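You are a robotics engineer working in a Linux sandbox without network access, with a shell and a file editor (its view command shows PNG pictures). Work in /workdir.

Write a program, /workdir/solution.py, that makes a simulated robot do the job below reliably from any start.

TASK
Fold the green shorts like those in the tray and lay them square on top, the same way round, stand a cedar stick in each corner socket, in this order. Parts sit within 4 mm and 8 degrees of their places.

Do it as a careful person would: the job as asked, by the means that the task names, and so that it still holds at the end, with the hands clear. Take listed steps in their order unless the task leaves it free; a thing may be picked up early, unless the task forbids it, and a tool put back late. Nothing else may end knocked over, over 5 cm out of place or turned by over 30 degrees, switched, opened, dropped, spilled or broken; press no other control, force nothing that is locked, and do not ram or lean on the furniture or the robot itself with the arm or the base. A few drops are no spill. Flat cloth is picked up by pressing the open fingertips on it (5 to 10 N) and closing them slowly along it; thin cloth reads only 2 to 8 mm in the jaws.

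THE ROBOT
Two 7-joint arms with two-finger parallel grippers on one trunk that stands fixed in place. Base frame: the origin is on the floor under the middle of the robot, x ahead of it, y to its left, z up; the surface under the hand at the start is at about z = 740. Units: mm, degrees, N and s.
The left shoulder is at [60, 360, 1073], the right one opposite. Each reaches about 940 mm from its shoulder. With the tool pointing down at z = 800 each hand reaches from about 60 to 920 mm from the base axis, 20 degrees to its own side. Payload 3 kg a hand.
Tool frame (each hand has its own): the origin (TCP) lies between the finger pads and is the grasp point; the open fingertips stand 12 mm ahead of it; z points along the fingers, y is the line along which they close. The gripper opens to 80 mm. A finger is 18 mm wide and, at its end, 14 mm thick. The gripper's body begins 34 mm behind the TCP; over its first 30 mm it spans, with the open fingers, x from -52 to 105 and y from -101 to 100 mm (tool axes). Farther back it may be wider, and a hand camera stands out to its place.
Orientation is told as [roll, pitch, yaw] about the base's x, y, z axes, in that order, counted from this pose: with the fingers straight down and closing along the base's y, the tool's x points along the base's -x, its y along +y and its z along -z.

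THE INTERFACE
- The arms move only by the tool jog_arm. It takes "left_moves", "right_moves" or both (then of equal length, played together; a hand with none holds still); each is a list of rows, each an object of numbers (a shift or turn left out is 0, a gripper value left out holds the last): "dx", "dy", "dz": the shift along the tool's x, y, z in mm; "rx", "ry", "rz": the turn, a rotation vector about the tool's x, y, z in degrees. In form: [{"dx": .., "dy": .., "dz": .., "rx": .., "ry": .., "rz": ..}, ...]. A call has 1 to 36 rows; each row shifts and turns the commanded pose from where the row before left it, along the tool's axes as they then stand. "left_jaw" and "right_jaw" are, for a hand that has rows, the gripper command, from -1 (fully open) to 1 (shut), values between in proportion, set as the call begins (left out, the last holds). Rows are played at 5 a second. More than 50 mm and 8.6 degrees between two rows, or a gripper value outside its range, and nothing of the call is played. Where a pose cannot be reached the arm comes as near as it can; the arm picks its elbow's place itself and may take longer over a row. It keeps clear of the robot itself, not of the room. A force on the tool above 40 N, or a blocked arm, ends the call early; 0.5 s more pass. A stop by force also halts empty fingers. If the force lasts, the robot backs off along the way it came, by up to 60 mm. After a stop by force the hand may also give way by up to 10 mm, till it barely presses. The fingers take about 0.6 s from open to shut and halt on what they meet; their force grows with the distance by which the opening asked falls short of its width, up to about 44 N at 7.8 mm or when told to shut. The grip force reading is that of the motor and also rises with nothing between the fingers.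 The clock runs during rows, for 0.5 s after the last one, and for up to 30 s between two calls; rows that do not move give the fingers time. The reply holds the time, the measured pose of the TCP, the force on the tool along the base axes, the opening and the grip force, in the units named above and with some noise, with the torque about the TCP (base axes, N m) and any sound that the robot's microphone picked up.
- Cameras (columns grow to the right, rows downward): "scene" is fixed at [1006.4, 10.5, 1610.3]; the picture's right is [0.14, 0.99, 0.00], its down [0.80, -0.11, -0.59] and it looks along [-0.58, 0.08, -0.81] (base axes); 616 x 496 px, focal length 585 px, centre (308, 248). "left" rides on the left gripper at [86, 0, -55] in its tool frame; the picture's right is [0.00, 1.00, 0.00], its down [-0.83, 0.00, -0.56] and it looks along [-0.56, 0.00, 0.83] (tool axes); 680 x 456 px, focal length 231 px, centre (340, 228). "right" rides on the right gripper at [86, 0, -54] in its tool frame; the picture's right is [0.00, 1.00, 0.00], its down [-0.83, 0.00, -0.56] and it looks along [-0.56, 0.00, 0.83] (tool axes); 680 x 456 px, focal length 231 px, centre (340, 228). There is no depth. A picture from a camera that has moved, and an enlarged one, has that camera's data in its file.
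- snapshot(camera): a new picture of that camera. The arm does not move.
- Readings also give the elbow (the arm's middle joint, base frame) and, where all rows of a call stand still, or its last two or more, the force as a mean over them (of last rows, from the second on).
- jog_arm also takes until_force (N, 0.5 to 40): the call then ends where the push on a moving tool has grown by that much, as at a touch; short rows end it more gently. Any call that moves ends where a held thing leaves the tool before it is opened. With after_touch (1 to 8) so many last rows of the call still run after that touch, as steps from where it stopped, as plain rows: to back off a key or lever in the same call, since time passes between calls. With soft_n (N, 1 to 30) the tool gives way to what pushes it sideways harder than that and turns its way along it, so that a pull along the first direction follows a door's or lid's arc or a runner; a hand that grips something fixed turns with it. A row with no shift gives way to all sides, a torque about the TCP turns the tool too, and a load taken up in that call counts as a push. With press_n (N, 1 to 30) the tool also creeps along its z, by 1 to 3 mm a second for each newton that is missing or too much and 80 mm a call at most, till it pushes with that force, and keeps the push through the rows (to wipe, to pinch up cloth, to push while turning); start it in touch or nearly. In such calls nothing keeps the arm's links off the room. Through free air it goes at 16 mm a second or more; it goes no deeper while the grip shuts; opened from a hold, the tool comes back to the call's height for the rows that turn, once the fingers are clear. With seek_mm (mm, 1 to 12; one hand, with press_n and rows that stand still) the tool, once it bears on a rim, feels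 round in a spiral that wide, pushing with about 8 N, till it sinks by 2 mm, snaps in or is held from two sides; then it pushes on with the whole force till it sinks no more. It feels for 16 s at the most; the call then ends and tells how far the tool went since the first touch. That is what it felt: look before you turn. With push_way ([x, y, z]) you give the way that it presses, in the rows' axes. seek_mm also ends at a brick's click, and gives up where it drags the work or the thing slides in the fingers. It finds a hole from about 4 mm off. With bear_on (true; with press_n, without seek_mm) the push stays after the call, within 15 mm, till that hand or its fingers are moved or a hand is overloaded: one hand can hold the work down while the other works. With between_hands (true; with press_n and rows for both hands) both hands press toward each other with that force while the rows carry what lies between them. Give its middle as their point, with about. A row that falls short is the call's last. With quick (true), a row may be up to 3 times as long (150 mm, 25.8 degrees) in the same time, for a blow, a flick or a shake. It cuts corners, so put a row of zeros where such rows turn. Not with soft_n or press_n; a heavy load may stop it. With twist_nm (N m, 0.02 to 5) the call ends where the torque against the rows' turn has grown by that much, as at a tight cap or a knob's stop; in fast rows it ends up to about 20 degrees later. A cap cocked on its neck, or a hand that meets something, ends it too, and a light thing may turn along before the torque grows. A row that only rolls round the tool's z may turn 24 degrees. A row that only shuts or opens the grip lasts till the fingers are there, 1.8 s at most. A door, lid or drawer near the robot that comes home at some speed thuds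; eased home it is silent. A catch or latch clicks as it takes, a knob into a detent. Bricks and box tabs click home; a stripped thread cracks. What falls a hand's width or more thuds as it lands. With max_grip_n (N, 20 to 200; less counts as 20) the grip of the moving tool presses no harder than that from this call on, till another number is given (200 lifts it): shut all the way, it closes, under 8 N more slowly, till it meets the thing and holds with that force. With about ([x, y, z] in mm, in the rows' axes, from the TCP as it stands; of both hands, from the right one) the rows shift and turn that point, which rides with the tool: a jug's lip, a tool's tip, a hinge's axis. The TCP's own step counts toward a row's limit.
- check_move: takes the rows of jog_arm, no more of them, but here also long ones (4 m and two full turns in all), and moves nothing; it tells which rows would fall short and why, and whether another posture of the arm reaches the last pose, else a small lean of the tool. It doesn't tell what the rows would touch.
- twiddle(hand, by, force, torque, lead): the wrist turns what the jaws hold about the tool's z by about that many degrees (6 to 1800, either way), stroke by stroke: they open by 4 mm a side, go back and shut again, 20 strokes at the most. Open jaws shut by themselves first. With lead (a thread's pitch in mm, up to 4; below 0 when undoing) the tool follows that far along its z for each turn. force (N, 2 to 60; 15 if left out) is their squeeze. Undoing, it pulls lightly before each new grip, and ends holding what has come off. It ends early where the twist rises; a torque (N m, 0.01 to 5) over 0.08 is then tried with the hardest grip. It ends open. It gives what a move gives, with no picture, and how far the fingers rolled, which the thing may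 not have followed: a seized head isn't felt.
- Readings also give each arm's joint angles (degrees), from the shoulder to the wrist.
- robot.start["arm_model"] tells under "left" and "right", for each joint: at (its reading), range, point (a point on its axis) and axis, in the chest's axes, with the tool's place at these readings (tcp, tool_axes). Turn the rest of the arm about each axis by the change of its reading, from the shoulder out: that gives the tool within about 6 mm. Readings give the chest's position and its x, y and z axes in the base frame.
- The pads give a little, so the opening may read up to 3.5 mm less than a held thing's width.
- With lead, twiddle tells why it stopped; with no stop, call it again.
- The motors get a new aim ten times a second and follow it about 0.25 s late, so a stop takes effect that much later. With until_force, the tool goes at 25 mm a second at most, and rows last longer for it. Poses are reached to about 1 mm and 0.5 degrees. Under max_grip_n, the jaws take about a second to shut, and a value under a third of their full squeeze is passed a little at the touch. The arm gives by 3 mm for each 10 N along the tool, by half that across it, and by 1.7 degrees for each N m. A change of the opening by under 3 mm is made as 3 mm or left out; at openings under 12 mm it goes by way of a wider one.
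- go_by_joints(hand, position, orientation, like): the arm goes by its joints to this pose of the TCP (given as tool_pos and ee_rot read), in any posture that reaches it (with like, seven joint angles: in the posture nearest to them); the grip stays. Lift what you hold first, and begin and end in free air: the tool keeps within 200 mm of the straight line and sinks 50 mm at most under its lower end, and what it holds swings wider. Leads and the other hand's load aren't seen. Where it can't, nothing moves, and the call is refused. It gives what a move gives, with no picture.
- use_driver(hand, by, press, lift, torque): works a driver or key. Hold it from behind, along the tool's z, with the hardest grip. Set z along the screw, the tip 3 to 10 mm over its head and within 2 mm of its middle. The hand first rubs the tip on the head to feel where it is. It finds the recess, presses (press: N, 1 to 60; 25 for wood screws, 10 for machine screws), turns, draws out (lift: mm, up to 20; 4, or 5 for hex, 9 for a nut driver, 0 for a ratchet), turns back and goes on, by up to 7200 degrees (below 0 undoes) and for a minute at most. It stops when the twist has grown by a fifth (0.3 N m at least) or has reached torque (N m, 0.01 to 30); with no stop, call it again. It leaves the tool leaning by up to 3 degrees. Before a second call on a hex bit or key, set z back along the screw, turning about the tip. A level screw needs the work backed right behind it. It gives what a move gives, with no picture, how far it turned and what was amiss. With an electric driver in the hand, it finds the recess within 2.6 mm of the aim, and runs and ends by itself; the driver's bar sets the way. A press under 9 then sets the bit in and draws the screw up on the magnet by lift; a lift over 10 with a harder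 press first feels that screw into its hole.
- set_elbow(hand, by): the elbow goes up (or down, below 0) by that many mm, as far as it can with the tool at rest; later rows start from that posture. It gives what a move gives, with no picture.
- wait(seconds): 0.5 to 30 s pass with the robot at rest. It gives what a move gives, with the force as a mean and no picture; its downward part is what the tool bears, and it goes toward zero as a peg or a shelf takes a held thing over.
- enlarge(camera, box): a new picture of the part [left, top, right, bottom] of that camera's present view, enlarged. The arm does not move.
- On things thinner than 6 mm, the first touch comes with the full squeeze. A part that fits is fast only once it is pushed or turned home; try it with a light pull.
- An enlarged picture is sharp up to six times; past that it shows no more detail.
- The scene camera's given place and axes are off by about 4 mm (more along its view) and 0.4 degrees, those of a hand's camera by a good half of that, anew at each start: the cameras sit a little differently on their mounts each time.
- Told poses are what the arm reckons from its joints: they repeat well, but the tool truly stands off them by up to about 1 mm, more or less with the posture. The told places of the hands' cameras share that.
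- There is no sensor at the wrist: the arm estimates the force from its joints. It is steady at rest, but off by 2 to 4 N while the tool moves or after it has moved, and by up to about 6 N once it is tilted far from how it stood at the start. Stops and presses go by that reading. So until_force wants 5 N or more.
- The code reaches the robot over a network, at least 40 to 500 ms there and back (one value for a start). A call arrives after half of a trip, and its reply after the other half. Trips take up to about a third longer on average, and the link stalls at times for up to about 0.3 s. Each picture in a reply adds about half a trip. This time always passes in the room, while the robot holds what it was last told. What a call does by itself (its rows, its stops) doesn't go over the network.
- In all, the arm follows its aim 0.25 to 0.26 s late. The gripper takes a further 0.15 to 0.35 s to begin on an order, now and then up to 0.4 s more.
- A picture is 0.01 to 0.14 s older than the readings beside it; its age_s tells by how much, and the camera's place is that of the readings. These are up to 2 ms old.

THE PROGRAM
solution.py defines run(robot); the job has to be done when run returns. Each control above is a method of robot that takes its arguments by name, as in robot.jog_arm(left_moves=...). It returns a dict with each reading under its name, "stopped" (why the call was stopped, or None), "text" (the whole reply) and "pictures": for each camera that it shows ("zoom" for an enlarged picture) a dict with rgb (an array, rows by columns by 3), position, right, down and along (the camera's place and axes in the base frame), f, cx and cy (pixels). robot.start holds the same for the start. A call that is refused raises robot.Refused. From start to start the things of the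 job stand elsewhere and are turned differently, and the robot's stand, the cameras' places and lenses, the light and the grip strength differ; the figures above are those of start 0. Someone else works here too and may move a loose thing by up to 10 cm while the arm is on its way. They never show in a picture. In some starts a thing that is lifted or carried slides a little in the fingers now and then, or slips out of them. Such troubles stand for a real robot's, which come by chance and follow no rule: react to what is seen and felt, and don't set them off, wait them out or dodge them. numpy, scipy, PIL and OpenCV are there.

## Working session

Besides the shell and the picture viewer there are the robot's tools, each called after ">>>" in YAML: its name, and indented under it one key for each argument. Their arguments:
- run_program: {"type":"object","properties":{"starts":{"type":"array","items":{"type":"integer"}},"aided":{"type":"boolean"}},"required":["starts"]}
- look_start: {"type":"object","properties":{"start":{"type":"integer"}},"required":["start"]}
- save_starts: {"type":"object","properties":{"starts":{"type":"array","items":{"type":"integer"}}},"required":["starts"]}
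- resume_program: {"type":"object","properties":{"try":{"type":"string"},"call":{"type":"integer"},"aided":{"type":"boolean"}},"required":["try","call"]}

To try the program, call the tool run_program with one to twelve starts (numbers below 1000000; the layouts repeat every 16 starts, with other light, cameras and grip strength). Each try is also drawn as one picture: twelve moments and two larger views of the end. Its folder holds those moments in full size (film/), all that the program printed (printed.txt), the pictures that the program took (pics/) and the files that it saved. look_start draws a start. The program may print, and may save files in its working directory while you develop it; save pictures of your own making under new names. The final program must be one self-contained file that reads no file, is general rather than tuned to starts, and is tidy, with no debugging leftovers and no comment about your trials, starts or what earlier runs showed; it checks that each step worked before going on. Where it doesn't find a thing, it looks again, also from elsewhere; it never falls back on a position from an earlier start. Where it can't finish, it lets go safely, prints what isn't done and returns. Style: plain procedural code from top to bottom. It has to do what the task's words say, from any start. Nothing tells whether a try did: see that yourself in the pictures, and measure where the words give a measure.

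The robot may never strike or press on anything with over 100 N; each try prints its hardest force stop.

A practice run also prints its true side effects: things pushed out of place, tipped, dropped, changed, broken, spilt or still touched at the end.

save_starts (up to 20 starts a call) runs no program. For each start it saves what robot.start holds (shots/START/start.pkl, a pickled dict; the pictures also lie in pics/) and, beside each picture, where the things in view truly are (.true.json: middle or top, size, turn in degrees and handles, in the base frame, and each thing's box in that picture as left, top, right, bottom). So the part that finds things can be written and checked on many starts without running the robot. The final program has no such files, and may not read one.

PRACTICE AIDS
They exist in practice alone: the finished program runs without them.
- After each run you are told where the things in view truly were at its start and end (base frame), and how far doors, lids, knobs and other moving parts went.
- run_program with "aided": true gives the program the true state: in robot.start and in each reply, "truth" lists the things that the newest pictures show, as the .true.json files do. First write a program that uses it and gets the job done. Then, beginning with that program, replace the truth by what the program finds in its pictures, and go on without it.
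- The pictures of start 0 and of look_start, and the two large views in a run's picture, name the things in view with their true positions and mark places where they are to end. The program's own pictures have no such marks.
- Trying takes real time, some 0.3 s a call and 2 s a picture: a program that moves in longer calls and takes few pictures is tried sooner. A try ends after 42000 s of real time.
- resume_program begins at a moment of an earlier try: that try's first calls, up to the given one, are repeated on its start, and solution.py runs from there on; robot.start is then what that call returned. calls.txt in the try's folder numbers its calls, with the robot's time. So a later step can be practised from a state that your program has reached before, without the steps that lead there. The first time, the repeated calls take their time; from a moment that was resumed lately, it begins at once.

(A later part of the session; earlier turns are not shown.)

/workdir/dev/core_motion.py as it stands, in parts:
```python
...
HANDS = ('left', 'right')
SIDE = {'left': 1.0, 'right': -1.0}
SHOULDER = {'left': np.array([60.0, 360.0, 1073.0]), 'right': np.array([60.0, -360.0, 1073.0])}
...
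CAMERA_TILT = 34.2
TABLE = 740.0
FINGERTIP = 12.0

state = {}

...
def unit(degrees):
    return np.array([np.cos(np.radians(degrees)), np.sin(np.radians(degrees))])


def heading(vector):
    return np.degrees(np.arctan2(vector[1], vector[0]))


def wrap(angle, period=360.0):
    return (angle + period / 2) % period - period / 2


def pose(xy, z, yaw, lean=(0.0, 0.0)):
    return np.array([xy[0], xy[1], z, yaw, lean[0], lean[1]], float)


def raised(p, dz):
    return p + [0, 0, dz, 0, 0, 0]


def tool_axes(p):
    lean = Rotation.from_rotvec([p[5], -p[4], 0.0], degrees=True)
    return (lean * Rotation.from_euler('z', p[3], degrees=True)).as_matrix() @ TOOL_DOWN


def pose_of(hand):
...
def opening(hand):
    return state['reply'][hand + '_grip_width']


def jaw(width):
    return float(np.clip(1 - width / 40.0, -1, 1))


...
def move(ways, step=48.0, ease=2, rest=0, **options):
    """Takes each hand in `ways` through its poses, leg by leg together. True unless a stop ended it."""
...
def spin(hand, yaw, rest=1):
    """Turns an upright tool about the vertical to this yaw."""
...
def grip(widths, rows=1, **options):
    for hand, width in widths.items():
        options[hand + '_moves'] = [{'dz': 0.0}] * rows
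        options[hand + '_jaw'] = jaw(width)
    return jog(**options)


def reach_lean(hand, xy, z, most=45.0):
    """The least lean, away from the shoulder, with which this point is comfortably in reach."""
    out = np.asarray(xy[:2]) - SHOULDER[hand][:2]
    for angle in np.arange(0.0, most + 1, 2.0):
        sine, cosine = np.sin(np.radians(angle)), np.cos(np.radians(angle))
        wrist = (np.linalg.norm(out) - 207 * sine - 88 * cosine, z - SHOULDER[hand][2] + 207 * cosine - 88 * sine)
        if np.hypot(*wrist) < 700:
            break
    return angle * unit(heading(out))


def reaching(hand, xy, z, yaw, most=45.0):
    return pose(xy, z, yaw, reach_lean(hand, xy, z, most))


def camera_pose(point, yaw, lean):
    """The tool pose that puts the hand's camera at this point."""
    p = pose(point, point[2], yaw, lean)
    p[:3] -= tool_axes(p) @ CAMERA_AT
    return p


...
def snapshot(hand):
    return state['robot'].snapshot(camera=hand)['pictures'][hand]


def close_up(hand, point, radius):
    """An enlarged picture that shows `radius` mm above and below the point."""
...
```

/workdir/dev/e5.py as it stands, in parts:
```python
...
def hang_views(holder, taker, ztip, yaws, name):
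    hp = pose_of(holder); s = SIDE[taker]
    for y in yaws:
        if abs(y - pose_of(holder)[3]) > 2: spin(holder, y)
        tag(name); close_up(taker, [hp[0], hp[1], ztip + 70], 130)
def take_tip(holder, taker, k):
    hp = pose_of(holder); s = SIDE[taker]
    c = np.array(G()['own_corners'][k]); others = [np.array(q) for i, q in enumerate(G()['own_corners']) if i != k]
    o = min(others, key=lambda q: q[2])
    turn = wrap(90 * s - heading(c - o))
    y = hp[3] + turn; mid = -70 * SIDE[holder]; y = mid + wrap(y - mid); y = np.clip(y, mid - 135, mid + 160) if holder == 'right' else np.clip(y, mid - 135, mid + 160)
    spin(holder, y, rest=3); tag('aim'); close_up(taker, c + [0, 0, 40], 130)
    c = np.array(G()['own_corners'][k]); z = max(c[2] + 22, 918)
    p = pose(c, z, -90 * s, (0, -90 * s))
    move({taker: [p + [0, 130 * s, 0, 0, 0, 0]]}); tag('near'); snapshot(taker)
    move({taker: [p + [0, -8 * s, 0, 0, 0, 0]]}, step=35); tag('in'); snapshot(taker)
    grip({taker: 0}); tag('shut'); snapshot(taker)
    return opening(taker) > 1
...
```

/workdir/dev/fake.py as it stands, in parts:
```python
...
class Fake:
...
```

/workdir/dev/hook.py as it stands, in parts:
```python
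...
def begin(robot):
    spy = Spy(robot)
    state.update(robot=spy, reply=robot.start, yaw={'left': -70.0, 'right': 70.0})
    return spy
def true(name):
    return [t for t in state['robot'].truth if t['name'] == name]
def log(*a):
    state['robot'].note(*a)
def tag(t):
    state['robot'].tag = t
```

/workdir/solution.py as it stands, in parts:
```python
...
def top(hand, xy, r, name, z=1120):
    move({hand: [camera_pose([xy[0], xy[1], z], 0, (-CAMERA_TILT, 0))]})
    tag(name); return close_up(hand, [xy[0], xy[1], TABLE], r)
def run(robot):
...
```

```bash
cd /workdir
cat > dev/e6.py <<'E'
VAR = {503.7: (0, 35, 0), 508.6: (0, 25, 0), 534.8: (0, 35, 0), 502.1: (0, 45, 0), 499.5: (0, 35, 0), 517.4: (0, 35, 20), 652.7: (0, 35, 20), 600.5: (0, 25, 0),
       541.7: (1, 0, 0), 619.1: (1, 0, 20), 637.0: (1, 0, 0), 649.0: (1, 0, 0)}
def both(*pairs, **kw):
    return move({h: [p[h] for p in pairs] for h in pairs[0]}, **kw)
def take_tip(holder, taker, k):
    hp = pose_of(holder); s = SIDE[taker]
    c = np.array(G()['own_corners'][k]); others = [np.array(q) for i, q in enumerate(G()['own_corners']) if i != k]
    o = min(others, key=lambda q: q[2])
    y = hp[3] + wrap(90 * s - heading(c - o)); mid = -70 * SIDE[holder]; y = mid + wrap(y - mid); y = np.clip(y, mid - 135, mid + 160)
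    spin(holder, y, rest=3); tag('aim'); close_up(taker, c + [0, 0, 40], 130)
    move({taker: [pose_of(taker) + [110, 0, 0, 0, 0, 0]]}); close_up(taker, c + [0, 0, 40], 130)
    c = np.array(G()['own_corners'][k]); z = max(c[2] + 22, 918)
    p = pose(c, z, -90 * s, (0, -90 * s))
    move({taker: [p + [0, 130 * s, 0, 0, 0, 0]]}); tag('near'); snapshot(taker)
    c = np.array(G()['own_corners'][k]); p = pose(c, max(c[2] + 22, 918), -90 * s, (0, -90 * s))
    move({taker: [p + [0, -8 * s, 0, 0, 0, 0]]}, step=35); tag('in'); snapshot(taker)
    grip({taker: 0}); tag('shut'); snapshot(taker)
    return opening(taker) > 1
def table_pinch(ps, width, name):
    move({h: [raised(p, 110), raised(p, 18)] for h, p in ps.items()}, **{h + '_jaw': jaw(width) for h in ps})
    for h, p in ps.items():
        move({h: [raised(p, -14)]}, step=5, ease=1, until_force=6)
    grip({h: 0 for h in ps}, rows=2, press_n=7)
    tag(name); [snapshot(h) for h in ps]
def top(hand, xy, r, name, z=1150, others={}):
    move({hand: [raised(pose_of(hand), 110), camera_pose([xy[0], xy[1], z], 0, (-CAMERA_TILT, 0))], **others})
    tag(name); snapshot(hand); return close_up(hand, [xy[0] - 40, xy[1], TABLE], r)
def corners():
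    c = np.array(G()['own_corners']); return c[:2], c[2:], np.array(G()['neck'])
def run(robot):
    spy = begin(robot)
    diag, lean, tilt = VAR.get(robot.start['left_tool_pos'][0], (0, 35, 0)); log('variant', diag, lean, tilt)
    T = np.array(true('storage tray')[0]['centre']); B = np.array(true('folded blue shorts')[0]['centre']); xe = T[0] - 320
    sticks = {tuple(t['centre']): t for t in true('cedar stick')}.values(); spots = [(-270, -320), (-170, -320), (-70, -320)]
    g = np.array(G()['centre'])
    for t in sticks:
        c = np.array(t['centre'])
        if c[1] - T[1] > 100:
            p = pose(c, 785, wrap(t['yaw'], 90)); move({'right': [raised(p, 150), p]}, right_jaw=jaw(60)); grip({'right': 0})
            q = pose(T[:2] + spots.pop(0), 786, 0); move({'right': [raised(p, 120), raised(q, 120), q]}, ease=3); grip({'right': 60}); move({'right': [raised(q, 150)]})
    xy = g[:2]
    view = camera_pose([420, -110, 990], 90, (0, 56))
    move({'left': [pose(xy, 870, 0), pose(xy, 772, 0)], 'right': [raised(view, 100), view]}, left_jaw=jaw(70), right_jaw=-1)
    grip({'left': 0})
    move({'left': [pose(xy, 1150, 0), pose((420, 200), 1410, 0)]}, ease=5, rest=2)
    hang_views('left', 'right', 990, (0, -45, -90, -135), 'hang1')
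    k = int(np.argmin([c[2] for c in G()['own_corners'][:2]]))
    if not take_tip('left', 'right', k): print('missed H1'); return
    out = 35 * unit(25)
    move({'right': [pose((400, -120), 1150, 90, (0, 70)), pose((400, -180), 1450, 90, (20, 30)), pose((400, -200), 1630, 90, out)],
          'left': [pose((420, 200), 1380, pose_of('left')[3]), pose((430, 150), 1360, -90, (0, -20)), pose((420, 10), 1350, -90, (0, -45))]}, ease=3)
    grip({'left': 80})
    move({'left': [pose((400, 130), 1330, -90, (0, -45)), camera_pose([400, 130, 990], -90, (0, -56))]}, rest=2)
    hang_views('right', 'left', 990, (90, 135, 180, 225), 'hang2')
    if not take_tip('right', 'left', 1 - k): print('missed H2'); return
    if diag:
        ev = unit(-53); N = np.array([max(xe + 150, 470), T[1] + 440])
    else:
        ev = unit(180); N = np.array([min(xe + 420, 770), T[1] + 470])
    eu = unit(37) if diag else unit(90)
    def hems(a, z):
        return {h: reaching(h, N + ev * a + SIDE[h] * eu * 268, z, heading(eu) - 90 - 90 * SIDE[h], 60) for h in HANDS}
    both({'left': pose((400, 0), 1080, -90, (0, -80)), 'right': pose((400, -200), 1560, (pose_of('right')[3] + 90) / 2, out)},
         {'left': pose((450, 200), 1330, -90, (0, -20)), 'right': pose((450, -320), 1360, 90)}, hems(-10, 1270), ease=4, rest=2)
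    tag('stretched'); snapshot('left'); snapshot('right'); snapshot('scene')
    both(hems(25, 1175), hems(110, 1110), hems(330, 900), hems(385, 860), step=35, ease=3)
    grip({'left': 80, 'right': 80})
    top('left', N + ev * 150 + [60, 0], 230, 'flat', 1200, {'right': [raised(pose_of('right'), 150), pose((430, T[1] + 50), 1050, 90)]})
    H, W, N = corners(); W = W[np.argsort(W[:, :2] @ eu)][:, :2]
    if np.linalg.norm(W[1] - W[0]) < 300: print('waist not flat', W); return
    eu = (W[1] - W[0]) / np.linalg.norm(W[1] - W[0]); e = np.array([eu[1], -eu[0]]); ev = e * np.sign(e @ ev); N = N[:2]; span = 225
    yaw = heading(eu) - 90
    if diag: ps = {'left': pose(N + ev * 20, 752, yaw, -ev * 0), 'right': pose(N + ev * (20 + span), 752, yaw, ev * 10)}
    else: ps = {'left': pose(N + ev * 20, 752, yaw, -ev * 10), 'right': pose(N + ev * (20 + span), 748, yaw + 180, -ev * lean)}
    table_pinch(ps, 40, 'seam')
    side = eu
    def ridge(shift, dz, tilt=0.0):
        return {h: p + [*(side * shift - ev * (h == 'right') * span * (1 - np.cos(np.radians(tilt)))), dz + (h == 'left') * span * np.sin(np.radians(tilt)), 0, 0, 0] for h, p in ps.items()}
    back = 60 if diag else 0
    both(ridge(0, 150), ridge(-60, 290, tilt / 2), ridge(-200 + back, 380, tilt), ease=4, rest=2)
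    tag('tent'); snapshot('left'); snapshot('right'); snapshot('scene')
    both(ridge(-190 + back, 290, tilt), ridge(-150 + back, 170, tilt / 2), ridge(-60 + back, 70), ridge(30 + back, 18), step=35, ease=3)
    grip({'left': 50, 'right': 50})
    top('left', N + ev * 130 - eu * 100 + [50, 0], 200, 'halved', 1150, {'right': [raised(pose_of('right'), 150), pose((470, T[1] + 100), 1000, 90)]})
    def take_band(z, name):
        H, W, N = corners(); N = N[:2]; WW = W[np.argmin(np.linalg.norm(W[:, :2] - N, axis=1)), :2]
        eu = (N - WW) / np.linalg.norm(N - WW); e = np.array([eu[1], -eu[0]]); ev = e * np.sign(e @ (np.array(G()['centre'][:2]) - N)); yaw = heading(eu) - 90
        ps = {'right': pose(WW + eu * 20 + ev * 22, z, yaw + 90, eu * 8), 'left': pose(N - eu * 20 + ev * 22, z, yaw - 90, -eu * 8)}
        table_pinch(ps, 36, name)
        return ps, ev, np.linalg.norm(ps['left'][:2] - ps['right'][:2])
    ps, ev, gap = take_band(756, 'band')
    yl = B[1] + 152 - 20
    def pair(x, z, y=None, most=25):
        y = yl if y is None else y
        return {h: pose((x, y - (h == 'right') * gap), z, -90 * SIDE[h], reach_lean(h, (x, y), z, most) * [1, 0] + [0, -8 * SIDE[h]]) for h in HANDS}
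    def lift(ps, ev):
        return [{h: p + [*(ev * a), dz, 0, 0, 0] for h, p in ps.items()} for a, dz in ((30, 150), (130, 520))]
    X = B[0]
    both(*lift(ps, ev), pair(X + 75, 1280), ease=5, rest=3)
    tag('hanging'); snapshot('left'); snapshot('right'); snapshot('scene')
    both(pair(X + 65, 1215), pair(X, 1165), pair(X - 135, 1035), step=25, ease=3)
    tag('legs'); snapshot('left'); snapshot('right'); snapshot('scene')
    both(pair(X - 110, 1000), pair(X - 20, 940), pair(X + 70, 860), pair(X + 112, 812), step=25, ease=3)
    tag('draped'); snapshot('left'); snapshot('right')
    grip({'left': 50, 'right': 50})
    top('right', B[:2] + [30, 0], 200, 'end1', 1150, {'left': [raised(pose_of('left'), 110), pose((450, 250), 1050, -45)]})
    ps, ev, gap = take_band(800, 'band2')
    xw = min(xe + 480, 700); y = T[1] + 500
    both(*lift(ps, ev), pair(xw - 400, 1270, y), ease=5, rest=2)
    both(pair(xw - 380, 1170, y), pair(xw - 280, 1090, y), pair(xw - 60, 860, y), pair(xw, 775, y), step=35, ease=3)
    grip({'left': 50, 'right': 50})
    top('left', (xw - 150, y - 100), 230, 'long', 1200, {'right': [raised(pose_of('right'), 150), pose((470, T[1] + 100), 1000, 90)]})
    H, W, N = corners(); N = N[:2]; WW = W[:, :2].mean(axis=0)
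    eu = (N - WW) / np.linalg.norm(N - WW); ev = np.array([-eu[1], eu[0]]); yaw = heading(eu) - 90
    ps = {'right': pose(N - eu * 225 + ev * 266, 756, yaw + 90), 'left': pose(N - eu * 25 + ev * 266, 756, yaw - 90)}
    table_pinch(ps, 40, 'cross'); gap = 200; yl = B[1] + 152 - 25
    both({h: raised(p, 320) for h, p in ps.items()}, pair(X + 120, 1090), ease=5, rest=2)
    tag('hanging2'); snapshot('left'); snapshot('right'); snapshot('scene')
    both(pair(X + 110, 1040), pair(X + 60, 975), pair(X - 60, 860), pair(X - 115, 812), step=25, ease=3)
    grip({'left': 50, 'right': 50})
    top('right', B[:2] + [30, 0], 200, 'end2', 1150, {'left': [raised(pose_of('left'), 110), pose((450, 250), 1050, -45)]})
E
python3 - <<'E'
import re
h=open('/workdir/dev/hook.py').read()
if 'def G()' not in h:
    e=open('/workdir/dev/e5.py').read(); h+=e[:e.index('def take_tip')]; open('/workdir/dev/hook.py','w').write(h); print('moved')
E
tail -12 dev/hook.py; cat dev/core_motion.py dev/hook.py dev/e6.py > solution.py
cat > tmp/f6.py <<'E'
import sys,os; sys.path.insert(0,'/workdir/dev'); os.makedirs('/workdir/tmp/fk',exist_ok=True); os.chdir('/workdir/tmp/fk')
from fake import Fake
src=open('/workdir/solution.py').read()
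for k in map(int,sys.argv[1:]):
    ns={}; exec(src,ns); np=ns['np']; r=Fake(k); print('start',k)
    T=[t for t in r.start['truth'] if t['name']=='storage tray'][0]['centre']; g=[t for t in r.start['truth'] if t['name']=='green shorts'][0]
    diag=ns['VAR'][r.start['left_tool_pos'][0]][0]; xe=T[0]-320
    def G():
        t=ns['state']['robot'].tag; P=ns['pose_of']; u=ns['unit']
        ev=u(-53) if diag else u(180); eu=u(37) if diag else u(90); N=np.array([max(xe+150,470),T[1]+440]) if diag else np.array([min(xe+420,770),T[1]+470])
        def mk(N,eu,ev,s): 
            f=lambda a,b:[*(N+eu*a+ev*b),745]
            return dict(own_corners=[f(290*s,440),f(-290,440),f(185*s,0),f(-185,0)],neck=f(0,0),centre=f(-50,200),top_z=0,lies_open=0)
        if t in('hang1','aim','near','hang2'):
            h='left' if P('left')[2]>1300 else 'right'; p=P(h); return dict(own_corners=[[p[0]+40,p[1],990],[p[0]-40,p[1],995],[p[0],p[1],1100],[p[0],p[1],1100]])
        if t=='flat': return mk(N,eu,ev,1)
        if t=='halved': return mk(N+eu*(90 if diag else 30),eu,ev,-1)
        if t=='end1': return mk(np.array(T[:2])+[133,152],u(90),u(180),-1)
        if t=='long': return mk(np.array([min(xe+480,700)+20,T[1]+520]),u(90),u(180),-1)
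        return g
    ns['G']=G
    old=ns['tag']; ns['tag']=lambda t:(old(t),print('  .',t,r.r['clock'],end=''))
    ns['run'](r); print()
E
python3 tmp/f6.py 9 4 25 20
```

```text
moved
    return [t for t in state['robot'].truth if t['name'] == name]
def log(*a):
    state['robot'].note(*a)
def tag(t):
    state['robot'].tag = t
def G():
    return true('green shorts')[0]
def hang_views(holder, taker, ztip, yaws, name):
    hp = pose_of(holder); s = SIDE[taker]
    for y in yaws:
        if abs(y - pose_of(holder)[3]) > 2: spin(holder, y)
        tag(name); close_up(taker, [hp[0], hp[1], ztip + 70], 130)
start 9
   SHORT right (45, 5) [ 265. -470.  786.] [-155.  -10.  151.  171.   91.    5.  -95.]
   SHORT right (4, 1) [ 265. -470.  786.] [-161.   -9.  156.  171.   91.    4.  -95.]
   SHORT right (31, 7) [ 265. -470.  936.] [-161.   14.  141.  158.  161.  -30. -184.]
   SHORT right (56, 11) [ 420.  -17. 1030.] [ -47.   63.   99.  125.  139.  -28. -206.]
  . hang1 22.4  . hang1 24.6  . hang1 26.8  . hang1 29.0  . aim 32.0   SHORT right (18, 7) [ 530.  -17. 1030.] [ -40.   68.   95.  111.  132.  -30. -206.]
   SHORT right (15, 5) [ 460.   70. 1012.] [ -40.   96.   96.  124.  114.  -11. -206.]
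  . near 36.4   SHORT right (6, 2) [ 460.  208. 1012.] [ -18.   93.   95.  107.   98.   -6. -190.]
  . in 38.6  . shut 40.0   SHORT right (360, 59) [ 400. -200. 1630.] [-156.   41.  161.  114.  144.  -30. -206.]
  . hang2 51.2   SHORT right (424, 66) [ 400. -200. 1630.] [-151.   45.  161.  133.  113.  -30. -206.]
  . hang2 53.4   SHORT right (478, 74) [ 400. -200. 1630.] [-112.   16.  156.   52.  -17.  107. -147.]
  . hang2 55.6  . hang2 57.8  . aim 60.8  . near 65.2  . in 67.4  . shut 68.8  . stretched 75.4  . flat 86.4  . seam 96.6  . tent 101.4  . halved 111.8  . band 122.0  . hanging 129.0  . legs 134.2  . draped 139.4  . end1 145.2  . band2 155.4  . long 172.6  . cross 182.8  . hanging2 188.8  . end2 199.2
start 4
  . hang1 33.4  . hang1 35.6  . hang1 37.8  . hang1 40.0  . aim 43.0  . near 47.4  . in 49.6  . shut 51.0  . hang2 62.2  . hang2 64.4  . hang2 66.6  . hang2 68.8  . aim 71.8  . near 76.2  . in 78.4  . shut 79.8  . stretched 86.6   SHORT left (29, 2) [ 720.  270. 1107.] [  5.  52.   4.  33.   2. 127.   9.]
  . flat 97.6   SHORT left (22, 1) [750. 270. 770.] [ 5. 47.  2. 98. -6. 25. 12.]
  . seam 107.8  . tent 112.6   SHORT left (37, 2) [ 730.  170. 1057.] [ 10.  62.  12.  23.  -0. 126.  19.]
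  . halved 123.0   SHORT left (80, 7) [748. 280. 774.] [ -1.  96.  96.   9. -89.  91. -83.]
   SHORT right (27, 1) [748. 135. 774.] [ 32.  80.   7.  33.  -0.  61. -57.]
   SHORT right (32, 2) [748. 135. 742.] [ 32.  83.   7.  33.   0.  59. -57.]
   SHORT left (99, 5) [748. 280. 742.] [  2.  96.  22.   9. -14.  84. -86.]
   SHORT left (65, 9) [748. 280. 742.] [  2.  96.  22.   9. -14.  84. -86.]
   SHORT right (32, 2) [748. 135. 742.] [ 32.  83.   7.  33.   0.  59. -57.]
  . band 133.2   SHORT left (96, 14) [ 761.  -66. 1280.] [ 33.  43.  -3.  33.  -2.  80. -59.]
   SHORT right (29, 1) [ 761. -211. 1280.] [  9.  17.   3.  73.   3.  67. -79.]
  . hanging 140.2   SHORT left (28, 2) [ 551.  -66. 1035.] [ 40.  17.  -0. 103.   8.  55. -55.]
  . legs 145.4  . draped 150.6   SHORT right (52, 3) [ 756. -198. 1057.] [  8.  62.  10.  23.  -0. 125.  16.]
  . end1 156.4   SHORT left (28, 1) [796. -68. 818.] [ 26.  77.   7.  33.   0.  65. -62.]
   SHORT right (48, 3) [ 796. -213.  818.] [  4.  95.  98.   9. -90.  90. -78.]
   SHORT right (41, 3) [ 796. -213.  786.] [  4.  96.  96.   9. -89.  86. -78.]
   SHORT left (31, 2) [796. -68. 786.] [ 26.  79.   7.  33.   0.  63. -62.]
   SHORT left (31, 2) [796. -68. 786.] [ 26.  79.   7.  33.   0.  63. -62.]
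   SHORT right (41, 3) [ 796. -213.  786.] [  4.  96.  96.   9. -89.  86. -78.]
  . band2 166.6   SHORT left (42, 3) [ 300.  300. 1270.] [ 11. -55.  -2. 134.   6.  99. -79.]
   SHORT right (86, 11) [ 300.  155. 1270.] [ 58.  51.  98.   9. -90. 132. -20.]
   SHORT right (107, 15) [700. 155. 775.] [ 37.  96.  28.   9. -34.  60. -46.]
   SHORT right (20, 2) [700. 155. 775.] [ 37.  96.  28.   9. -34.  60. -46.]
   SHORT right (192, 26) [ 470. -100. 1000.] [ 28.  73.  94.   9. -90. 133. -53.]
  . long 184.2   SHORT right (191, 26) [454.  95. 774.] [ 45.  96.  72.   9. -72.  99. -38.]
   SHORT right (124, 18) [454.  95. 742.] [ 49.  96.   7.   9.  -7.  93. -40.]
   SHORT right (121, 18) [454.  95. 742.] [ 49.  96.   7.   9.  -7.  93. -40.]
  . cross 194.4   SHORT left (4, 0) [ 806.  -71. 1090.] [ 32.  60.  -5.  30.   1.  68. -59.]
   SHORT right (128, 18) [ 806. -271. 1090.] [ -1.  73.  99.   9. -90. 100. -80.]
  . hanging2 200.8   SHORT right (183, 26) [ 571. -271.  812.] [  2.  95.  99.   9. -90. 111. -81.]
   SHORT right (183, 26) [ 571. -271.  812.] [  2.  95.  99.   9. -90. 111. -81.]
   SHORT right (184, 26) [ 756. -198. 1057.] [  4.  60.  25.  30. -11. 122.  20.]
  . end2 211.2
start 25
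   SHORT right (45, 5) [ 265. -470.  786.] [-155.  -10.  151.  171.   91.    5.  -95.]
   SHORT right (4, 1) [ 265. -470.  786.] [-161.   -9.  156.  171.   91.    4.  -95.]
   SHORT right (31, 7) [ 265. -470.  936.] [-161.   14.  141.  158.  161.  -30. -184.]
   SHORT right (56, 11) [ 420.  -17. 1030.] [ -47.   63.   99.  125.  139.  -28. -206.]
  . hang1 22.0  . hang1 24.2  . hang1 26.4  . hang1 28.6  . aim 31.6   SHORT right (18, 7) [ 530.  -17. 1030.] [ -40.   68.   95.  111.  132.  -30. -206.]
   SHORT right (15, 5) [ 460.   70. 1012.] [ -40.   96.   96.  124.  114.  -11. -206.]
  . near 36.0   SHORT right (6, 2) [ 460.  208. 1012.] [ -18.   93.   95.  107.   98.   -6. -190.]
  . in 38.2  . shut 39.6   SHORT right (360, 59) [ 400. -200. 1630.] [-156.   41.  161.  114.  144.  -30. -206.]
  . hang2 50.8   SHORT right (424, 66) [ 400. -200. 1630.] [-151.   45.  161.  133.  113.  -30. -206.]
  . hang2 53.0   SHORT right (478, 74) [ 400. -200. 1630.] [-112.   16.  156.   52.  -17.  107. -147.]
  . hang2 55.2  . hang2 57.4  . aim 60.4  . near 64.8  . in 67.0  . shut 68.4  . stretched 75.2  . flat 87.6  . seam 99.0  . tent 103.6   SHORT right (9, 0) [689. 148. 770.] [-132.  -80.  161.   35.   10.   67.   93.]
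   SHORT right (9, 0) [689. 148. 770.] [-132.  -80.  161.   35.   10.   67.   93.]
   SHORT right (7, 0) [ 470.  -50. 1000.] [-124.    1.  161.  131.   -0.   50.  -53.]
  . halved 115.2  . band 126.8  . hanging 133.6  . legs 138.8  . draped 144.0  . end1 149.8  . band2 160.0  . long 177.2  . cross 187.4  . hanging2 193.4  . end2 203.8
start 20
  . hang1 33.0  . hang1 35.2  . hang1 37.4  . hang1 39.6  . aim 42.6  . near 47.0  . in 49.2  . shut 50.6  . hang2 61.8  . hang2 64.0  . hang2 66.2  . hang2 68.4  . aim 71.4  . near 75.8  . in 78.0  . shut 79.4  . stretched 86.0   SHORT left (23, 0) [961.  94. 860.] [  16.   89.    0.   28.    0.    3. -127.]
   SHORT left (23, 0) [961.  94. 860.] [  16.   89.   -0.   28.    0.    3. -127.]
   SHORT left (41, 2) [ 705.  120. 1107.] [ 12.  59.  17.  22.  -1. 129.  26.]
  . flat 99.0   SHORT left (202, 29) [527. 224. 770.] [ 13.  96.  47.   9. -47. 107. -34.]
   SHORT left (194, 29) [527. 224. 738.] [ 16.  96.   0.   9.  -0. 103. -37.]
   SHORT left (194, 28) [527. 224. 738.] [ 16.  96.   0.   9.  -0. 103. -37.]
  . seam 110.4   SHORT left (208, 27) [ 415.  140. 1132.] [ 26.  56.  98.   9. -90. 148. -15.]
  . tent 115.0   SHORT left (234, 31) [599. 278. 770.] [  5.  96.  60.   9. -60. 103. -41.]
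   SHORT right (12, 1) [734.  98. 770.] [-137.  -79.  161.   36.   10.   65.   88.]
   SHORT left (160, 23) [599. 278. 770.] [  5.  96.  60.   9. -60. 103. -41.]
   SHORT right (12, 1) [734.  98. 770.] [-137.  -79.  161.   36.   10.   65.   89.]
   SHORT left (164, 23) [ 603.   76. 1057.] [ 17.  76. 113.   9. -90. 141.  37.]
   SHORT right (10, 1) [ 470. -100. 1000.] [-128.    6.  161.  136.   -2.   49.  -56.]
  . halved 126.6   SHORT left (164, 20) [584. 265. 774.] [   3.   96.   96.    9.  -89.  110. -132.]
   SHORT left (179, 18) [584. 265. 742.] [   3.   96.   94.    9.  -89.  107. -132.]
   SHORT left (179, 18) [584. 265. 742.] [   3.   96.   94.    9.  -89.  107. -132.]
  . band 138.2   SHORT left (173, 18) [ 761.  -66. 1280.] [ 34.  44.  -5.  31.   0.  81. -59.]
  . hanging 145.0   SHORT left (28, 2) [ 551.  -66. 1035.] [ 40.  17.  -1. 103.   8.  55. -55.]
  . legs 150.2  . draped 155.4   SHORT right (54, 4) [ 756. -198. 1057.] [-158.  -64.  144.   25.   35.  127.    5.]
  . end1 161.2   SHORT left (28, 1) [796. -68. 818.] [ 26.  77.   7.  33.   0.  65. -62.]
   SHORT right (49, 4) [ 796. -213.  818.] [-149.  -59.  149.   72.   42.   58. -100.]
   SHORT left (31, 2) [796. -68. 786.] [ 26.  79.   7.  33.   0.  63. -62.]
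   SHORT left (31, 2) [796. -68. 786.] [ 26.  79.   7.  33.   0.  63. -62.]
  . band2 171.4   SHORT left (42, 3) [ 300.  300. 1270.] [ 11. -55.  -2. 134.   6.  99. -79.]
  . long 189.0  . cross 199.2   SHORT left (4, 0) [ 806.  -71. 1090.] [ 32.  60.  -5.  30.   1.  68. -59.]
  . hanging2 205.6   SHORT right (55, 4) [ 756. -198. 1057.] [-157.  -65.  139.   24.   39.  128.    4.]
  . end2 216.0<string>:69: UserWarning: Gimbal lock detected. Setting third angle to zero since it is not possible to uniquely determine all angles.
<string>:69: UserWarning: Gimbal lock detected. Setting third angle to zero since it is not possible to uniquely determine all angles.
<string>:69: UserWarning: Gimbal lock detected. Setting third angle to zero since it is not possible to uniquely determine all angles.
<string>:69: UserWarning: Gimbal lock detected. Setting third angle to zero since it is not possible to uniquely determine all angles.
```

```bash
cd /workdir; python3 - <<'E'
s=open('dev/core_motion.py').read()
a=s.index('def reach_lean'); b=s.index('def camera_pose')
s=s[:a]+'''def stretch(hand, p):
    """How far the wrist is from the shoulder in this pose."""
    fingers = tool_axes(p)[:, 2]
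    out = p[:3] - 207 * fingers - SHOULDER[hand]
    return np.hypot(out @ fingers, np.linalg.norm(np.cross(out, fingers)) - 88)


def reaching(hand, p, most=45.0, way=None):
    """The pose, leant along `way` (else away from the shoulder) as little as brings it within easy reach."""
    way = unit(heading(p[:2] - SHOULDER[hand][:2])) if way is None else way
    leant = [p + [0, 0, 0, 0, *(angle * way)] for angle in np.arange(0.0, most + 1, 2.0)]
    return min(leant, key=lambda q: max(stretch(hand, q), EASY_REACH))


'''+s[b:]
s=s.replace('''    return p


# ---------------------------------------------------------------- pictures''','''    return p


def viewpoint(hand, xy, z, height):
    """A pose from which the hand's camera looks down at the place, as steeply as the arm's reach allows."""
    yaw = heading(np.asarray(xy) - SHOULDER[hand][:2])
    for slant in range(0, 62, 2):
        p = camera_pose([*(xy - height * np.tan(np.radians(slant)) * unit(yaw)), z + height], yaw, (slant - 22) * unit(yaw))
        if stretch(hand, p) < EASY_REACH:
            break
    return p


# ---------------------------------------------------------------- pictures''')
s=s.replace("FINGERTIP = 12.0\n","FINGERTIP = 12.0\nEASY_REACH = 695.0\n")
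open('dev/core_motion.py','w').write(s)
e=open('dev/e6.py').read()
e=e.replace("camera_pose([xy[0], xy[1], z], 0, (-CAMERA_TILT, 0))], **others})","viewpoint(hand, np.array(xy), TABLE, z - TABLE)], **others})").replace("close_up(hand, [xy[0] - 40, xy[1], TABLE], r)","close_up(hand, [xy[0], xy[1], TABLE], r)")
e=e.replace("N + ev * 150 + [60, 0], 230","N + ev * 170, 240").replace("N + ev * 130 - eu * 100 + [50, 0]","N + ev * 130 - eu * 80").replace("B[:2] + [30, 0]","B[:2]").replace("(xw - 150, y - 100)","(xw - 200, y - 100)")
e=e.replace("spots = [(-270, -320), (-170, -320), (-70, -320)]","spots = [(max(-270, 450 - T[0]) + 90 * i, -320) for i in range(3)]")
e=e.replace("reaching(h, N + ev * a + SIDE[h] * eu * 268, z, heading(eu) - 90 - 90 * SIDE[h], 60)","reaching(h, pose(N + ev * a + SIDE[h] * eu * 268, z, heading(eu) - 90 - 90 * SIDE[h]), 60)")
e=e.replace("return {h: pose((x, y - (h == 'right') * gap), z, -90 * SIDE[h], reach_lean(h, (x, y), z, most) * [1, 0] + [0, -8 * SIDE[h]]) for h in HANDS}",
 "return {h: reaching(h, pose((x, y - (h == 'right') * gap), z, -90 * SIDE[h], (0, -8 * SIDE[h])), 22 if z < 860 else 40, unit(0)) for h in HANDS}")
e=e.replace("VAR = {503.7: (0, 35, 0), 508.6: (0, 25, 0), 534.8: (0, 35, 0), 502.1: (0, 45, 0), 499.5: (0, 35, 0), 517.4: (0, 35, 20), 652.7: (0, 35, 20), 600.5: (0, 25, 0),\n       541.7: (1, 0, 0), 619.1: (1, 0, 20), 637.0: (1, 0, 0), 649.0: (1, 0, 0)}",
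"VAR = {503.7: (0, 35, 0), 508.6: (0, 25, 0), 534.8: (0, 35, 0), 502.1: (0, 45, 0), 594.0: (0, 35, 0), 662.0: (0, 25, 20), 652.7: (0, 35, 20), 600.5: (0, 25, 0),\n       541.7: (1, 0, 0), 619.1: (1, 0, 20), 637.0: (1, 0, 0), 623.5: (1, 0, 0)}")
e=e.replace("min(xe + 420, 770)","min(xe + 420, 700)").replace("xw = min(xe + 480, 700); y = T[1] + 500","xw = 690; y = T[1] + 470").replace("pair(xw - 400, 1270, y)","pair(xw - 360, 1270, y)").replace("pair(xw - 380, 1170, y), pair(xw - 280, 1090, y)","pair(xw - 345, 1170, y), pair(xw - 270, 1085, y)")
open('dev/e6.py','w').write(e)
f=open('tmp/f6.py').read().replace("min(xe+420,770)","min(xe+420,700)").replace("min(xe+480,700)+20,T[1]+520","710,T[1]+490").replace("old=ns['tag']; ns['tag']=lambda t:(old(t),print('  .',t,r.r['clock'],end=''))","old=ns['tag']; ns['tag']=lambda t:(old(t),print(' .',t,end=''))").replace("ns['run'](r); print()","ns['run'](r); print(r.r['clock'])")
open('tmp/f6.py','w').write(f)
E
cat dev/core_motion.py dev/hook.py dev/e6.py > solution.py; python3 -W ignore tmp/f6.py 9 15 25 47 10 | sed 's/ \. [a-z0-9]*\(\( \. [a-z0-9]*\)*\)\( \. [a-z0-9]*\)/\3/' | cut -c1-150
```

```text
start 9
 . end2196.2
start 15
 . halved   SHORT right (5, 0) [678. 185. 774.] [ 38.  86.   9.  23.  -2.  66. -51.]
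   SHORT right (10, 0) [678. 185. 742.] [ 39.  89.   6.  21.   0.  64. -51.]
   SHORT right (10, 0) [678. 185. 742.] [ 39.  89.   6.  21.   0.  64. -51.]
 . band   SHORT right (15, 1) [ 711. -161. 1280.] [ 13.  23.   3.  59.   5.  91. -74.]
 . end2209.4
start 25
 . tent   SHORT right (9, 0) [689. 148. 770.] [43. 79. -6. 35. -5. 66. 97.]
   SHORT right (9, 0) [689. 148. 770.] [44. 79. -9. 35. -1. 66. 96.]
   SHORT right (7, 0) [ 470.  -50. 1000.] [ 28.  -1.   9. 131.   0.  50. -53.]
 . end2200.4
start 47
 . tent   SHORT right (9, 0) [689. 148. 770.] [42. 79. -4. 35. -7. 67. 97.]
   SHORT right (9, 0) [689. 148. 770.] [44. 79. -9. 35. -2. 66. 96.]
   SHORT right (7, 0) [ 470.  -50. 1000.] [ 28.  -1.   9. 131.   0.  50. -53.]
 . end2213.4
start 10
 . band2   SHORT left (11, 1) [ 330.  270. 1270.] [  9. -49.   2. 132.  10.  96. -79.]
 . end2196.2
```

```bash
cd /workdir; python3 - <<'E'
e=open('dev/e6.py').read()
e=e.replace("min(xe + 420, 700)","min(xe + 400, 665)").replace("back = 60 if diag else 0","back = 20 if diag else -20")
e=e.replace("return [{h: p + [*(ev * a), dz, 0, 0, 0] for h, p in ps.items()} for a, dz in ((30, 150), (130, 520))]","return [{h: reaching(h, p + [*(ev * a + [0, dy]), dz, 0, 0, 0], 30, unit(0)) for h, p in ps.items()} for a, dy, dz in ((30, 0, 150), (130, -90, 520))]")
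e=e.replace("xw = 690; y = T[1] + 470","xw = 690; y = T[1] + 450")
open('dev/e6.py','w').write(e)
f=open('tmp/f6.py').read().replace("min(xe+420,700)","min(xe+400,665)").replace("(90 if diag else 30)","(50 if diag else 10)").replace("T[1]+490","T[1]+470")
open('tmp/f6.py','w').write(f)
E
cat dev/core_motion.py dev/hook.py dev/e6.py > solution.py; python3 -W ignore tmp/f6.py 9 15 25 47 10 43 | sed 's/ \. [a-z0-9]*\(\( \. [a-z0-9]*\)*\)\( \. [a-z0-9]*\)/\3/' | cut -c1-150
```

```text
start 9
 . end2195.8
start 15
 . end2209.4
start 25
 . end2200.6
start 47
 . cross   SHORT left (47, 5) [ 756.  -21. 1090.] [ 161.  -61. -100.   72.  -63.   75.  -36.]
 . hanging2   SHORT left (49, 6) [521. -21. 812.] [ 149.  -85. -101.  113.  -88.   70.   -9.]
 . end2214.0
start 10
 . end2196.0
start 43
 . end2207.8
```

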